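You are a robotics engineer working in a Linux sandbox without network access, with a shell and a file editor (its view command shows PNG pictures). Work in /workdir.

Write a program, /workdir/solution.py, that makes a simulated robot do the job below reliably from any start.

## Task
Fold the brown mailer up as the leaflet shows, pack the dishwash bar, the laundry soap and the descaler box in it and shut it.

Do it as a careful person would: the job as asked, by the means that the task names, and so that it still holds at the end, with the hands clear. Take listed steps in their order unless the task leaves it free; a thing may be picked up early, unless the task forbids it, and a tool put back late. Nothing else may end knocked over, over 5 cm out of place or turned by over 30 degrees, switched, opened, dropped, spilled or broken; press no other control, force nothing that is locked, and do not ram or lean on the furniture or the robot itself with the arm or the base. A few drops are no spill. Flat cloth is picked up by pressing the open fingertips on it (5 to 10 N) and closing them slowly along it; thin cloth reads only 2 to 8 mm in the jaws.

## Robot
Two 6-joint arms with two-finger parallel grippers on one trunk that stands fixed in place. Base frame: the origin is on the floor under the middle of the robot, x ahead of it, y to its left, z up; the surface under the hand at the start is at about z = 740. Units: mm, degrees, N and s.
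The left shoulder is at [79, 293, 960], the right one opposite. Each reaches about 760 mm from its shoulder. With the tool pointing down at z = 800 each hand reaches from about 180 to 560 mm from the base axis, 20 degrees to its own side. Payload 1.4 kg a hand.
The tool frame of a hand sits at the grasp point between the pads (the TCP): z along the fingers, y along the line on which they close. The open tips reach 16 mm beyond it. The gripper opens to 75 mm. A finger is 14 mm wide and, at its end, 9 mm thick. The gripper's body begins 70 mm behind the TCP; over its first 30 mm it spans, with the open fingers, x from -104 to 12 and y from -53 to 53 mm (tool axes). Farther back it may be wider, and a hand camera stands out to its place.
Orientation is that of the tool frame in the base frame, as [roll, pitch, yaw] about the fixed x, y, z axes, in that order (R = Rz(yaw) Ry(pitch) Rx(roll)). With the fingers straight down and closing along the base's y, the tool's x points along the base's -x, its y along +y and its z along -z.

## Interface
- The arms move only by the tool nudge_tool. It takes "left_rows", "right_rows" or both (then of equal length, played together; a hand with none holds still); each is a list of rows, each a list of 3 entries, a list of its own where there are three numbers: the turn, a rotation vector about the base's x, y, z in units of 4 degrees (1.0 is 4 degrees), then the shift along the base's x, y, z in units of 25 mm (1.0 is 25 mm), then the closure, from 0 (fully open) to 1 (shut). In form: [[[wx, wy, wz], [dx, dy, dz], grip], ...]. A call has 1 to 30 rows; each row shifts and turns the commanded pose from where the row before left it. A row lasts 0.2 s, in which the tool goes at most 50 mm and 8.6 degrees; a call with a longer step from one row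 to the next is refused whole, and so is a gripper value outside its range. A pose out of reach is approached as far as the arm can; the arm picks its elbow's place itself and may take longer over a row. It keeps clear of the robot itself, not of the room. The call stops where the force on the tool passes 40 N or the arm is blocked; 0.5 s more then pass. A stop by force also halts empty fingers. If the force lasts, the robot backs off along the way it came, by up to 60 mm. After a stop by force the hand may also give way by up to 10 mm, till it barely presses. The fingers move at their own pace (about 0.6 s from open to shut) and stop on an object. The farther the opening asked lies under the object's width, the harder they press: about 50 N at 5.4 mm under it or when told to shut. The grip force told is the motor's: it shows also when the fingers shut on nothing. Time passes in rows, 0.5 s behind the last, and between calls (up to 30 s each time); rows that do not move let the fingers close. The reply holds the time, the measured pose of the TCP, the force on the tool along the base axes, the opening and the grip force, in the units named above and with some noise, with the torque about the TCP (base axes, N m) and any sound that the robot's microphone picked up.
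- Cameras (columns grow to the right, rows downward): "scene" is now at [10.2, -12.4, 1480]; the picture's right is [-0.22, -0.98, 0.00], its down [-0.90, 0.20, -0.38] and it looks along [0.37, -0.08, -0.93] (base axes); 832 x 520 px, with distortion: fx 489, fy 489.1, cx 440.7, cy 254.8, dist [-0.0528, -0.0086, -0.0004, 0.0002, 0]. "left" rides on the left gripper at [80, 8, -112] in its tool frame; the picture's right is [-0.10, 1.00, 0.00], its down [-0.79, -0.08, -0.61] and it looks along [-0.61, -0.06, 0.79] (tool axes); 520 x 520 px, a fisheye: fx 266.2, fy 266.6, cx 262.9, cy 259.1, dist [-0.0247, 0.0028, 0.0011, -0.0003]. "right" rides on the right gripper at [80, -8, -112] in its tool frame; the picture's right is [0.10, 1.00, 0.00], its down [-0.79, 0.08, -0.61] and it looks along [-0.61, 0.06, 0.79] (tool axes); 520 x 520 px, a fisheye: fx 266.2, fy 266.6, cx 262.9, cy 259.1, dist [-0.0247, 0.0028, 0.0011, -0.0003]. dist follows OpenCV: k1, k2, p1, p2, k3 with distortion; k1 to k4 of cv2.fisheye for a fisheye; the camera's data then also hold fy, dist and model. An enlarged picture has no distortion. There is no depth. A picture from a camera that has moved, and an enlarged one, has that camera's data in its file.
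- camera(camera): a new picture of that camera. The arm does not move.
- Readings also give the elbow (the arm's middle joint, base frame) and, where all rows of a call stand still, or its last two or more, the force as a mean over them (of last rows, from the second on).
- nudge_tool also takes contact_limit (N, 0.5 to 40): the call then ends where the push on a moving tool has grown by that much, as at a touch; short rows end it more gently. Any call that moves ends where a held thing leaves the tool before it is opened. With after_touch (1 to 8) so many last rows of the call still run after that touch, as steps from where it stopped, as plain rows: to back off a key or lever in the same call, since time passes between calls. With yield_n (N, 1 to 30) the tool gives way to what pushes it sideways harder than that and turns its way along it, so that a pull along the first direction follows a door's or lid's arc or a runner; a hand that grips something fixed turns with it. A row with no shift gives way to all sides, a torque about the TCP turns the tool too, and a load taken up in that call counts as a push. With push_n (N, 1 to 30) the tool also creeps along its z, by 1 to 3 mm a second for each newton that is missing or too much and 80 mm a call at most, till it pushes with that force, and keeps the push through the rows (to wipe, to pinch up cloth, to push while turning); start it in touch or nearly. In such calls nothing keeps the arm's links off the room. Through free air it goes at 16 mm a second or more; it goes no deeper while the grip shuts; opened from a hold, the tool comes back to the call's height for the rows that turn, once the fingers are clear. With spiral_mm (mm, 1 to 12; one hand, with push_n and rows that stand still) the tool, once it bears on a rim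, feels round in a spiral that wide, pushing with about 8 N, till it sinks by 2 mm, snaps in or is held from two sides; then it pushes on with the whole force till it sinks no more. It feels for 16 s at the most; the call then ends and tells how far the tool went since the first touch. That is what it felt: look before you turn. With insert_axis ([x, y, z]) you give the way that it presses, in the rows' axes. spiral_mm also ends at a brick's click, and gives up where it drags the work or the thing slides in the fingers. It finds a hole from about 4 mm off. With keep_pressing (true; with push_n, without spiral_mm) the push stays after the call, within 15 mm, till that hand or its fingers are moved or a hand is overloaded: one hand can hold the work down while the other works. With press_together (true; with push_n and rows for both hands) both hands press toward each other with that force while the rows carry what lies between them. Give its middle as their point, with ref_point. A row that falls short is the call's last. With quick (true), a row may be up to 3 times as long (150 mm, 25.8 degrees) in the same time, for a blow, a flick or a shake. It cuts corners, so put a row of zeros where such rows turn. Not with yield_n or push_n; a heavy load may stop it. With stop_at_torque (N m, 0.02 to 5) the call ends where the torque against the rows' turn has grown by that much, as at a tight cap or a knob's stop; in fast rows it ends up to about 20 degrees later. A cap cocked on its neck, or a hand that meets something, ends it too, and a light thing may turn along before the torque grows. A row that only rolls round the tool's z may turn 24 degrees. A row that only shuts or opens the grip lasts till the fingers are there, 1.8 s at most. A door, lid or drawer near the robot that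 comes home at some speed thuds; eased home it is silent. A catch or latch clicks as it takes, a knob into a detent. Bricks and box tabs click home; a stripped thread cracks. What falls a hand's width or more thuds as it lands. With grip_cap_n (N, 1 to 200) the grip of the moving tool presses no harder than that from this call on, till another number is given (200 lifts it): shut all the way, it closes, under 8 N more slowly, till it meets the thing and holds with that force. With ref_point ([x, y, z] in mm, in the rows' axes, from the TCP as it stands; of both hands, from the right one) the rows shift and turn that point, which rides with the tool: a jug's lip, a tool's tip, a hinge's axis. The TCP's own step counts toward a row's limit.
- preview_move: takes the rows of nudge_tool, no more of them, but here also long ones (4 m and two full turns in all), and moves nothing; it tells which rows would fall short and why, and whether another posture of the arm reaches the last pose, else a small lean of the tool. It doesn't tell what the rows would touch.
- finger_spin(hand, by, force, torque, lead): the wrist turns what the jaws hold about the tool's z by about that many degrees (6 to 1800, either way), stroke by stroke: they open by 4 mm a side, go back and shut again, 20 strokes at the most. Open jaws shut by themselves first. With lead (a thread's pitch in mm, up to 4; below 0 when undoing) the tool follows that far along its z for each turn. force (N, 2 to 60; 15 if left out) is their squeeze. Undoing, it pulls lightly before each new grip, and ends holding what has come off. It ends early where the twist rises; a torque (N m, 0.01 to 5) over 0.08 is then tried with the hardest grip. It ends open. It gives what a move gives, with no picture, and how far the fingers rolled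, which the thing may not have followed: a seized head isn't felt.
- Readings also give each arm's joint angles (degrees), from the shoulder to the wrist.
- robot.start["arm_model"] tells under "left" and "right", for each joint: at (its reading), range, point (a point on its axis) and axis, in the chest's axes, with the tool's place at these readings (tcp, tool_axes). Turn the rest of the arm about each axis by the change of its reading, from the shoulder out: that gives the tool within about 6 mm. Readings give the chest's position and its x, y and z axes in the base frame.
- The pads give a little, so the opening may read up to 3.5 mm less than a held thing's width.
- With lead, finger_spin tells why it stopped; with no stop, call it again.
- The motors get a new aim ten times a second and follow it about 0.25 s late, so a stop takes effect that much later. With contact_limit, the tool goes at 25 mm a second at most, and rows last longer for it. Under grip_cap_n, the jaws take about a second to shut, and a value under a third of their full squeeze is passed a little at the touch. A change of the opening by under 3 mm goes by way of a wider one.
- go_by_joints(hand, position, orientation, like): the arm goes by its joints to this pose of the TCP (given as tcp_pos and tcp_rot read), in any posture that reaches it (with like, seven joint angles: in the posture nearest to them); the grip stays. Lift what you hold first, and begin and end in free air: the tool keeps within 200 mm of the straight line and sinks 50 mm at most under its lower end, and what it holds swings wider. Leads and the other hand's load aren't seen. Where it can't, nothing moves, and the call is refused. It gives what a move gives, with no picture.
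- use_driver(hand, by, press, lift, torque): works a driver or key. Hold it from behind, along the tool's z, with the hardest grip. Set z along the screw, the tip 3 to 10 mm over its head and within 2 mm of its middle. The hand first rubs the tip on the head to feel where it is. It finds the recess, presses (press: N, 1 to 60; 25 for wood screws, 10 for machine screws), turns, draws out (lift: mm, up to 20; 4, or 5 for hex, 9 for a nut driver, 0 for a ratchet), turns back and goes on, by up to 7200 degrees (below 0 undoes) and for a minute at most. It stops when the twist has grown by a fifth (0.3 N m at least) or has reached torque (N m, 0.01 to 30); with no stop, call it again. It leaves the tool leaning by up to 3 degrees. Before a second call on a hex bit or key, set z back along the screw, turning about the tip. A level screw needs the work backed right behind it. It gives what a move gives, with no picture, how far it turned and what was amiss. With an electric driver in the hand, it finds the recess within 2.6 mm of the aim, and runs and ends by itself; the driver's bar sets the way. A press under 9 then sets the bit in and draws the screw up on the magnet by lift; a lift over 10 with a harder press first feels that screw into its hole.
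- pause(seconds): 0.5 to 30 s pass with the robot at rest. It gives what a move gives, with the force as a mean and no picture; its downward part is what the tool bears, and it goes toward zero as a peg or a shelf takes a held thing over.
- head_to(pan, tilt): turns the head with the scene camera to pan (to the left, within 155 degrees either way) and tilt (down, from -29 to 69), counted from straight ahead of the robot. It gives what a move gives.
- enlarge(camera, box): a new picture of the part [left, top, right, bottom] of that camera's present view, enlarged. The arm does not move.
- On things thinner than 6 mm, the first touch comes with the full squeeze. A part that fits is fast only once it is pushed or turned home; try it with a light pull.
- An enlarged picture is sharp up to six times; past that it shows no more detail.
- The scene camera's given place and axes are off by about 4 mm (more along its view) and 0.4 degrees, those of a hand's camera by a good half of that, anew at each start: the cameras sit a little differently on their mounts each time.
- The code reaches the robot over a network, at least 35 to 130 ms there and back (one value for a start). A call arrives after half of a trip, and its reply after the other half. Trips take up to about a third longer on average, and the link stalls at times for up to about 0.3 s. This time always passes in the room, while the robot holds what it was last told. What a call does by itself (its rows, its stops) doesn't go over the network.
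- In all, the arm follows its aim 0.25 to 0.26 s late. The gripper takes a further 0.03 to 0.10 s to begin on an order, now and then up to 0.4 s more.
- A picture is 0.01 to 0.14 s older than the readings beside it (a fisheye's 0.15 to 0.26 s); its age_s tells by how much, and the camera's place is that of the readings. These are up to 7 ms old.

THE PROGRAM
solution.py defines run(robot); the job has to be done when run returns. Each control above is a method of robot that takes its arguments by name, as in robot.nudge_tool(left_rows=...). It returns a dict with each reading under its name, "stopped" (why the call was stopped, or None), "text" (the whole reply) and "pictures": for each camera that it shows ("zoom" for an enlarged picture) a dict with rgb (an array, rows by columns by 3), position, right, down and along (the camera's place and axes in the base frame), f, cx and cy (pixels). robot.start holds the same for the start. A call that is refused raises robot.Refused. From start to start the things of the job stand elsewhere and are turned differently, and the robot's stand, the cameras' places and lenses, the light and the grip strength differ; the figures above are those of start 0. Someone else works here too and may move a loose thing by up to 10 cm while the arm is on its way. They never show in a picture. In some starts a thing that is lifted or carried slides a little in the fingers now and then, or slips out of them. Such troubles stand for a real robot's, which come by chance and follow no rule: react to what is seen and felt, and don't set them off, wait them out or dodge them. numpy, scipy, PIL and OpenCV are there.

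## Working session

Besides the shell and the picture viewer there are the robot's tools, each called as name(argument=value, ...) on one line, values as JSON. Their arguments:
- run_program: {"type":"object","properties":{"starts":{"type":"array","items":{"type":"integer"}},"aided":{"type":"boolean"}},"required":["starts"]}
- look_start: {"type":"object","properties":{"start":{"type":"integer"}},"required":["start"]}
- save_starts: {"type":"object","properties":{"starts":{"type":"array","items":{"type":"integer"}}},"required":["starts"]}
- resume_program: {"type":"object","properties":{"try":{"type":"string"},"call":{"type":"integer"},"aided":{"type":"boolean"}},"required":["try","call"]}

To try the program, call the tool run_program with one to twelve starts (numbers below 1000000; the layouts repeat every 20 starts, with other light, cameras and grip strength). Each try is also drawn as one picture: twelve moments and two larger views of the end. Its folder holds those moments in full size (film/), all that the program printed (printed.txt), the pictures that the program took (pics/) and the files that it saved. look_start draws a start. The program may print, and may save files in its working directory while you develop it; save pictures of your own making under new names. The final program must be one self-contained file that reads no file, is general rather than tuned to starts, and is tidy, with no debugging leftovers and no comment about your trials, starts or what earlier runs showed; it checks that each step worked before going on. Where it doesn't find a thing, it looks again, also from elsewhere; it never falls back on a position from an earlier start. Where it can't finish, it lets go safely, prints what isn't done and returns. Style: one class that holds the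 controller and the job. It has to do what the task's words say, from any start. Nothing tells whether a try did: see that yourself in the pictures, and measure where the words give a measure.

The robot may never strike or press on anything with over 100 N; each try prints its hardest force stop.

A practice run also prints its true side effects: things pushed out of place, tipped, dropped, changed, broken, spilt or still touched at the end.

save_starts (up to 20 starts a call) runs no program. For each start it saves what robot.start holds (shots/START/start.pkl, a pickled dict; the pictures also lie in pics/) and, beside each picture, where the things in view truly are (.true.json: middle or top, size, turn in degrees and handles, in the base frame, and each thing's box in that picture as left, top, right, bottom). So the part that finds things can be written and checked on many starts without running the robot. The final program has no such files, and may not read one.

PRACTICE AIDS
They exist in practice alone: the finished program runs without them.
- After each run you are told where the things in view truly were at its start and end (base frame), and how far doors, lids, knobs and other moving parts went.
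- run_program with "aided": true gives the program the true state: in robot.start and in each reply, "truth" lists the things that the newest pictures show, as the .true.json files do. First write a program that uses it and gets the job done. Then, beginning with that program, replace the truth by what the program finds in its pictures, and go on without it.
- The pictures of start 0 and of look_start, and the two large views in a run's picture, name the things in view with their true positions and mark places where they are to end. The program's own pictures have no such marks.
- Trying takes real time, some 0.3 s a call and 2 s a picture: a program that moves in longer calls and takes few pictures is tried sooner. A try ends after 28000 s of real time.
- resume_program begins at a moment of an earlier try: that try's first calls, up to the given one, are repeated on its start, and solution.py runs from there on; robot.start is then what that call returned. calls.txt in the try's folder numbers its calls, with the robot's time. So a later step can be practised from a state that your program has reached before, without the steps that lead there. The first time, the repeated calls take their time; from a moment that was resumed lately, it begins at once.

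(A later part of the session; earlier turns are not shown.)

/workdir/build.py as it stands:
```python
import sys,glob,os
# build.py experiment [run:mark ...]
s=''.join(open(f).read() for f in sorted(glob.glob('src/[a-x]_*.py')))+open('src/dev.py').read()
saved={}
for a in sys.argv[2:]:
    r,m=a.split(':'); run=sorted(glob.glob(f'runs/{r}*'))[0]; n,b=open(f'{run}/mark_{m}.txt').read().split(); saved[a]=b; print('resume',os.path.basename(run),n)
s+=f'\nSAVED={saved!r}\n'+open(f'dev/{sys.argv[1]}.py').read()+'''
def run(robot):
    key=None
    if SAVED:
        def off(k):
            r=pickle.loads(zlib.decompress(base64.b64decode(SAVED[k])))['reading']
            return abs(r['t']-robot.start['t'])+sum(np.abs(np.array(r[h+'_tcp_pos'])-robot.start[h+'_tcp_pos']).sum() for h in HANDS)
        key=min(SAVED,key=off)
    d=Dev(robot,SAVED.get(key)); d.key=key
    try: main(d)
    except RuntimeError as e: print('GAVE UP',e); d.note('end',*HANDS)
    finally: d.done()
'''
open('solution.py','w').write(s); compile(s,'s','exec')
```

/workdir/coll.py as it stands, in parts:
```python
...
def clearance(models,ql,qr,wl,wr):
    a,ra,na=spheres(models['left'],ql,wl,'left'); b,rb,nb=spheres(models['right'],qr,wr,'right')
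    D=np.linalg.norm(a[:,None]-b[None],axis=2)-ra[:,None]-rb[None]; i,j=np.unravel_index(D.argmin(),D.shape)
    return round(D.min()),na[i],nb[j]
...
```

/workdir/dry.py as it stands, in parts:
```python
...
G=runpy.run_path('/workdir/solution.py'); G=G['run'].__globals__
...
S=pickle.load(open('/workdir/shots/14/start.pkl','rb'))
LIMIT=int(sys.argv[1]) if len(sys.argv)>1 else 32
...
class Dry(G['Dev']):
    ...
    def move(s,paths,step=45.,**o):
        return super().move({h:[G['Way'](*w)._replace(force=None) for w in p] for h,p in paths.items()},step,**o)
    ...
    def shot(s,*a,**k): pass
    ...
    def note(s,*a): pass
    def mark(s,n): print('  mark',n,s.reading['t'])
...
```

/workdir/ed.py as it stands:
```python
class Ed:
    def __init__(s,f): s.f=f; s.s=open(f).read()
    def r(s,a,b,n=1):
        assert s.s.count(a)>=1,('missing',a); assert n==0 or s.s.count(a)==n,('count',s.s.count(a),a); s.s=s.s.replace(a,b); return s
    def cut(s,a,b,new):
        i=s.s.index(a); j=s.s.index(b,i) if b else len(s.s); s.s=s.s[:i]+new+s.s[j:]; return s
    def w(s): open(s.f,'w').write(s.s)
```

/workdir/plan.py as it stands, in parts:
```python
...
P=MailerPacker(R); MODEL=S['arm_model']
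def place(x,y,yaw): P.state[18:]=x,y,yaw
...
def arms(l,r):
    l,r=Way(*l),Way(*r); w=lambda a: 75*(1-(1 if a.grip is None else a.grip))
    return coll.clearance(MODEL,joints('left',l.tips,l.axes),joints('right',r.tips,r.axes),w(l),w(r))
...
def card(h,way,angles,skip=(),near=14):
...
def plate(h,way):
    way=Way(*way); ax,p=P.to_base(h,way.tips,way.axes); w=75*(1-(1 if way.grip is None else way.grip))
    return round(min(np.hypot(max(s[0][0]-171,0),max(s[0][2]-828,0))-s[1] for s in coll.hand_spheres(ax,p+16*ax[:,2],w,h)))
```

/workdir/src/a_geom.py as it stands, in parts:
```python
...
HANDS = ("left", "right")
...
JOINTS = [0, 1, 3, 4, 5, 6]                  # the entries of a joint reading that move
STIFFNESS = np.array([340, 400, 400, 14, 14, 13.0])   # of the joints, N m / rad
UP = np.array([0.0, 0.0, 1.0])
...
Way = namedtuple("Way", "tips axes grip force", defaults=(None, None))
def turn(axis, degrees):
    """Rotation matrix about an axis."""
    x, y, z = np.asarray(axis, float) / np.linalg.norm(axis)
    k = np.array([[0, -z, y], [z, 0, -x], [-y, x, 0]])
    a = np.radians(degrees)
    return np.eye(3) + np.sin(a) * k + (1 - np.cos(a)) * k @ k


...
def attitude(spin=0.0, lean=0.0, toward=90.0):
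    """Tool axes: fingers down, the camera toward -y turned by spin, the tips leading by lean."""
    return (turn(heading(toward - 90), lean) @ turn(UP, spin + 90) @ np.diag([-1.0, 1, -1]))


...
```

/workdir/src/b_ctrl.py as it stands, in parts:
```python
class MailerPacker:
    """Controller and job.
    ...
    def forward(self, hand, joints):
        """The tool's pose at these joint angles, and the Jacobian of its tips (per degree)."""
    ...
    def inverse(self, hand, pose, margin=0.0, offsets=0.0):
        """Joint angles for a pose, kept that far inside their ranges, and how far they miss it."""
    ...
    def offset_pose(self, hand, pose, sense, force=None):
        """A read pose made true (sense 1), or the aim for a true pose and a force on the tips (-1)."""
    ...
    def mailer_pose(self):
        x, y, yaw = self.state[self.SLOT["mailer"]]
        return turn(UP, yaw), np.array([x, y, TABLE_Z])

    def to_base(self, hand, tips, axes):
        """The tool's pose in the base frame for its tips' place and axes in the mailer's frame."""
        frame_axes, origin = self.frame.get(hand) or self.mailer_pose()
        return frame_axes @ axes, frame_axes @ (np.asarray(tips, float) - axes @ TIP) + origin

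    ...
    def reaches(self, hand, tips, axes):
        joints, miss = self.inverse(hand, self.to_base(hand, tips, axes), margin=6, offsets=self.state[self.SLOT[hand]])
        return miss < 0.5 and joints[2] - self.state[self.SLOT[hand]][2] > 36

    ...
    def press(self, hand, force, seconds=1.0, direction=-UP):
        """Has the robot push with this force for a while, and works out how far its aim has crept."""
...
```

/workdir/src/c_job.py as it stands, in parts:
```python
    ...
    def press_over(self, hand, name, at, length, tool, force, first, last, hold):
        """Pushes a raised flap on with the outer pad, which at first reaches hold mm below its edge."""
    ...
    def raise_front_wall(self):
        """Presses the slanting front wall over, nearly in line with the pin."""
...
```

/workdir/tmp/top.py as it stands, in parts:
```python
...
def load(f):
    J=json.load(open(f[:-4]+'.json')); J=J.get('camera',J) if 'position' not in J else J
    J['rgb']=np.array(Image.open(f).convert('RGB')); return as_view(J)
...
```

```bash
cd /workdir && cat plan.py | head -60; cat > tmp/k.py <<'E'
import pickle,sys,numpy as np
exec(open('src/a_geom.py').read()+open('src/b_ctrl.py').read())
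np.set_printoptions(precision=2,suppress=True,linewidth=200)
st=pickle.load(open('shots/14/start.pkl','rb'))
class R: start=st
d=MailerPacker(R)
for hand,j in (('right',[6.9,27.1,131.5,7.3,57.9,-41.7]),):
    pose,J=d.forward(hand,np.array(j)); Jr=J[:3]*57.3  # mm/rad
    C=Jr@np.diag(1/STIFFNESS)@Jr.T/1000
    K=np.linalg.inv(C); M=turn(UP,-99)
    print('K (mailer)',M.T@K@M,sep='\n'); print(pose[0][:,2])
    Jf=np.vstack([J[:3]*57.3/1000,J[3:]]); print(np.linalg.inv(Jf.T)[:3])
E
python3 tmp/k.py
```

```text
# offline posture checks in the mailer's frame
import pickle,glob,numpy as np,coll
G={}; exec(''.join(open(f).read() for f in sorted(glob.glob('/workdir/src/[a-x]_*.py'))),G); globals().update({k:v for k,v in G.items() if not k.startswith('__')})
np.set_printoptions(precision=0,suppress=True,linewidth=200)
S=pickle.load(open('/workdir/shots/14/start.pkl','rb'))
class R: start=S
P=MailerPacker(R); MODEL=S['arm_model']
def place(x,y,yaw): P.state[18:]=x,y,yaw
def joints(h,tips,axes): return P.inverse(h,P.to_base(h,tips,axes),margin=0)[0]
def arms(l,r):
    l,r=Way(*l),Way(*r); w=lambda a: 75*(1-(1 if a.grip is None else a.grip))
    return coll.clearance(MODEL,joints('left',l.tips,l.axes),joints('right',r.tips,r.axes),w(l),w(r))
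def _fill(n):
    o=np.array(PANELS[n][3],np.float32); lo,hi=o.min(0),o.max(0)
    g=[(x,y,0) for x in np.arange(lo[0],hi[0],5) for y in np.arange(lo[1],hi[1],5) if cv2.pointPolygonTest(o,(float(x),float(y)),False)>=0]
    return np.vstack([np.array(g).reshape(-1,3),RIMS[n][0]])
FILL={n:_fill(n) for n in PANELS}
def card(h,way,angles,skip=(),near=14):
    way=Way(*way); w=75*(1-(1 if way.grip is None else way.grip)); tips=np.array(way.tips,float)
    Sp=[s for s in coll.hand_spheres(way.axes,tips,w,h) if (tips-s[0])@way.axes[:,2]>near]
    a=np.array([s[0] for s in Sp]); r=np.array([s[1] for s in Sp]); best=(999,)
    for n,(Rr,o) in panel_frames(angles).items():
        if n in skip: continue
        D=np.linalg.norm(a[:,None]-(FILL[n]@Rr.T+o)[None],axis=2).min(1)-r-1.5; i=D.argmin()
        best=min(best,(round(D[i]),Sp[i][2],n))
    return best
def plate(h,way):
    way=Way(*way); ax,p=P.to_base(h,way.tips,way.axes); w=75*(1-(1 if way.grip is None else way.grip))
    return round(min(np.hypot(max(s[0][0]-171,0),max(s[0][2]-828,0))-s[1] for s in coll.hand_spheres(ax,p+16*ax[:,2],w,h)))
K (mailer)
[[ 1.14 -0.07  1.73]
 [-0.07  0.22 -0.24]
 [ 1.73 -0.24  4.14]]
[ 0.14  0.55 -0.82]
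[[-0.4   2.47 -4.55  2.32 -0.1  -0.45]
 [ 3.27  0.07  0.12 -2.18  0.8   3.74]
 [-0.   -3.5  -0.49  3.99  0.   -0.  ]]
```

```bash
cd /workdir && python3 - <<'E'
import pickle
st=pickle.load(open('shots/14/start.pkl','rb'))
print(st['arm_model']['right']['range'])
E
cat > dev/x2.py <<'E'
def main(d):
    d.quiet=('look','lift','touch')
    go=d.go
    def slow(hand,*path,**o):
        if hand=='left' and len(path)>5:
            path=[Way(*p) for p in path]
            for a,b in zip(path[:3],path[1:4]):
                for f in (0,.5):
                    go(hand,Way(a.tips+f*(b.tips-a.tips),a.axes,a.grip+f*(b.grip-a.grip),a.force+f*(b.force-a.force)),**o); d.shot(); d.note('s',*HANDS)
            go(hand,*path[3:],**o)
        else: go(hand,*path,**o)
    d.go=slow
    d.raise_front_wall(); d.mark('front')
E
python3 build.py x2 064_start14:start
```

```text
[[-148.0, 173.0], [-88.0, 118.0], [0.0, 0.0], [2.0, 175.0], [-88.0, 88.0], [2.0, 178.0], [-118.0, 118.0]]
resume 064_start14 129
```

resume_program(try="064_start14", call=129, aided=true)

```text
start 14: the program ran to its end; ended at 221 s after 20 calls; force stops 1, the hardest at 40 N; side effects: parcel is still touched; parcel front is still touched; picture: runs/065_start14/film.png
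truly, at the start (base frame, mm): brown mailer middle [324.0, -141.0, 741.0], turned -85.0 degrees; dishwash bar middle [511.0, 231.0, 752.0], turned 101.0 degrees; brown mailer inside top [328.0, -141.0, 743.0], turned -85.0 degrees; laundry soap middle [428.0, 210.0, 752.0], turned 104.0 degrees; descaler box middle [346.0, 190.0, 752.0], turned 107.0 degrees; brown mailer left outer wall middle [312.0, -2.0, 741.0], turned to 0.0 degrees (shut 90.0, open 0.0); brown mailer back wall middle [422.0, -132.0, 741.0], turned to -0.0 degrees (shut 90.0, open 0.0); brown mailer front wall middle [227.0, -150.0, 741.0], turned to 0.0 degrees (shut 90.0, open 0.0); brown mailer left wall top middle [309.0, 33.0, 741.0], turned to 0.0 degrees (shut 90.0, open 0.0); brown mailer left back ear middle [409.0, 2.0, 741.0], turned to 0.0 degrees (shut 90.0, open 0.0); brown mailer left front ear middle [216.0, -15.0, 741.0], turned to -0.0 degrees (shut 90.0, open 0.0); bath cleaner card middle [246.0, 574.0, 778.0], turned -90.0 degrees; shelf divider middle [310.0, 397.0, 775.0], turned 0.0 degrees; brown mailer left inner wall middle [306.0, 67.0, 741.0], turned to 0.0 degrees (shut 90.0, open 0.0); shelf divider middle [360.0, 397.0, 775.0], turned 0.0 degrees; brown mailer right outer wall middle [336.0, -280.0, 741.0], turned to 0.0 degrees (shut 90.0, open 0.0)
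truly, at the end (base frame, mm): brown mailer middle [369.0, -150.0, 741.0], turned -102.0 degrees; brown mailer inside top [373.0, -151.0, 743.0], turned -102.0 degrees; laundry soap middle [428.0, 210.0, 752.0], turned 104.0 degrees; descaler box middle [346.0, 190.0, 752.0], turned 107.0 degrees; brown mailer front wall middle [280.0, -130.0, 760.0], turned to 36.7 degrees (shut 90.0, open 0.0); brown mailer left front ear middle [310.0, 1.0, 760.0], turned to 1.1 degrees (shut 90.0, open 0.0); brown mailer back wall middle [444.0, -166.0, 772.0], turned to 72.3 degrees (shut 90.0, open 0.0); brown mailer right outer wall middle [339.0, -286.0, 742.0], turned to 0.2 degrees (shut 90.0, open 0.0); brown mailer right back ear middle [422.0, -298.0, 768.0], turned to -14.3 degrees (shut 90.0, open 0.0); brown mailer left outer wall middle [399.0, -13.0, 742.0], turned to 0.0 degrees (shut 90.0, open 0.0); brown mailer right wall top middle [332.0, -321.0, 742.0], turned to -0.1 degrees (shut 90.0, open 0.0); brown mailer right front ear middle [252.0, -262.0, 760.0], turned to 0.0 degrees (shut 90.0, open 0.0); brown mailer left wall top middle [406.0, 21.0, 742.0], turned to 0.1 degrees (shut 90.0, open 0.0); brown mailer lid middle [516.0, -182.0, 803.0], turned to -71.3 degrees (shut 90.0, open 0.0); brown mailer right inner wall middle [325.0, -354.0, 742.0], turned to -0.0 degrees (shut 90.0, open 0.0); brown mailer right lid wing middle [497.0, -277.0, 826.0], turned to 89.9 degrees (shut 90.0, open 0.0)
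truly, parts that move: brown mailer left outer wall turns from 90 (shut) to 0 (open) degrees: 0 at the start, 0 to 2.1 on the way, 0 at the end; brown mailer back wall turns from 90 (shut) to 0 (open) degrees: -0 at the start, -0.1 to 151.5 on the way, 72.3 at the end; brown mailer front wall turns from 90 (shut) to 0 (open) degrees: 0 at the start, 0 to 54.5 on the way, 36.7 at the end; brown mailer left wall top turns from 90 (shut) to 0 (open) degrees: 0 at the start, 0 to 0.2 on the way, 0.1 at the end; brown mailer left back ear turns from 90 (shut) to 0 (open) degrees: 0 at the start, -38.7 to 0.1 on the way, -14.5 at the end; brown mailer left front ear turns from 90 (shut) to 0 (open) degrees: -0 at the start, -0 to 1.8 on the way, 1.1 at the end; brown mailer left inner wall turns from 90 (shut) to 0 (open) degrees: 0 at the start, 0 to 0 on the way, 0 at the end; brown mailer right outer wall turns from 90 (shut) to 0 (open) degrees: 0 at the start, 0 to 0.6 on the way, 0.2 at the end
133 press 1.7 r:36,11,2 lag-16,20,11 F2,2,21 w0.0 rbe=-15 lbe=-14 M=(361,-151,-99,0)
139 s l:-58,-77,17 lag-6,-31,-6 F0,-8,3 w75.0 r:38,12,3 lag-16,19,11 F1,3,18 w0.0 low=0 fw=29 M=(361,-151,-100,0)
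142 s l:-57,-74,21 lag-6,-31,-8 F-2,-8,2 w75.0 r:38,12,3 lag-16,20,11 F2,2,19 w0.0 fw=34
145 s l:-58,-71,28 lag-7,-30,-8 F-2,-6,1 w70.6 r:38,12,3 lag-16,20,11 F1,3,18 w0.0 rbe=-14 fw=41 M=(362,-151,-100,0)
148 s l:-57,-65,35 lag-6,-24,-6 F0,-4,0 w64.6 r:39,13,3 lag-16,20,11 F2,3,18 w0.0 fw=51 row=1 M=(363,-152,-100,0)
   STOP 149 stopped in row 1 (right hand): the force on the tool passed its limit at 40 N (the readings are from after the stop); the commanded pose is now the measured one
GAVE UP the left hand was stopped on its way
149 end l:-62,-73,33 lag0,0,0 F-1,-2,0 w60.2 r:33,18,7 lag0,0,0 F-1,1,4 w0.0 l=-71 fw=37 bw=72 row=0 M=(369,-150,-102,0)
```

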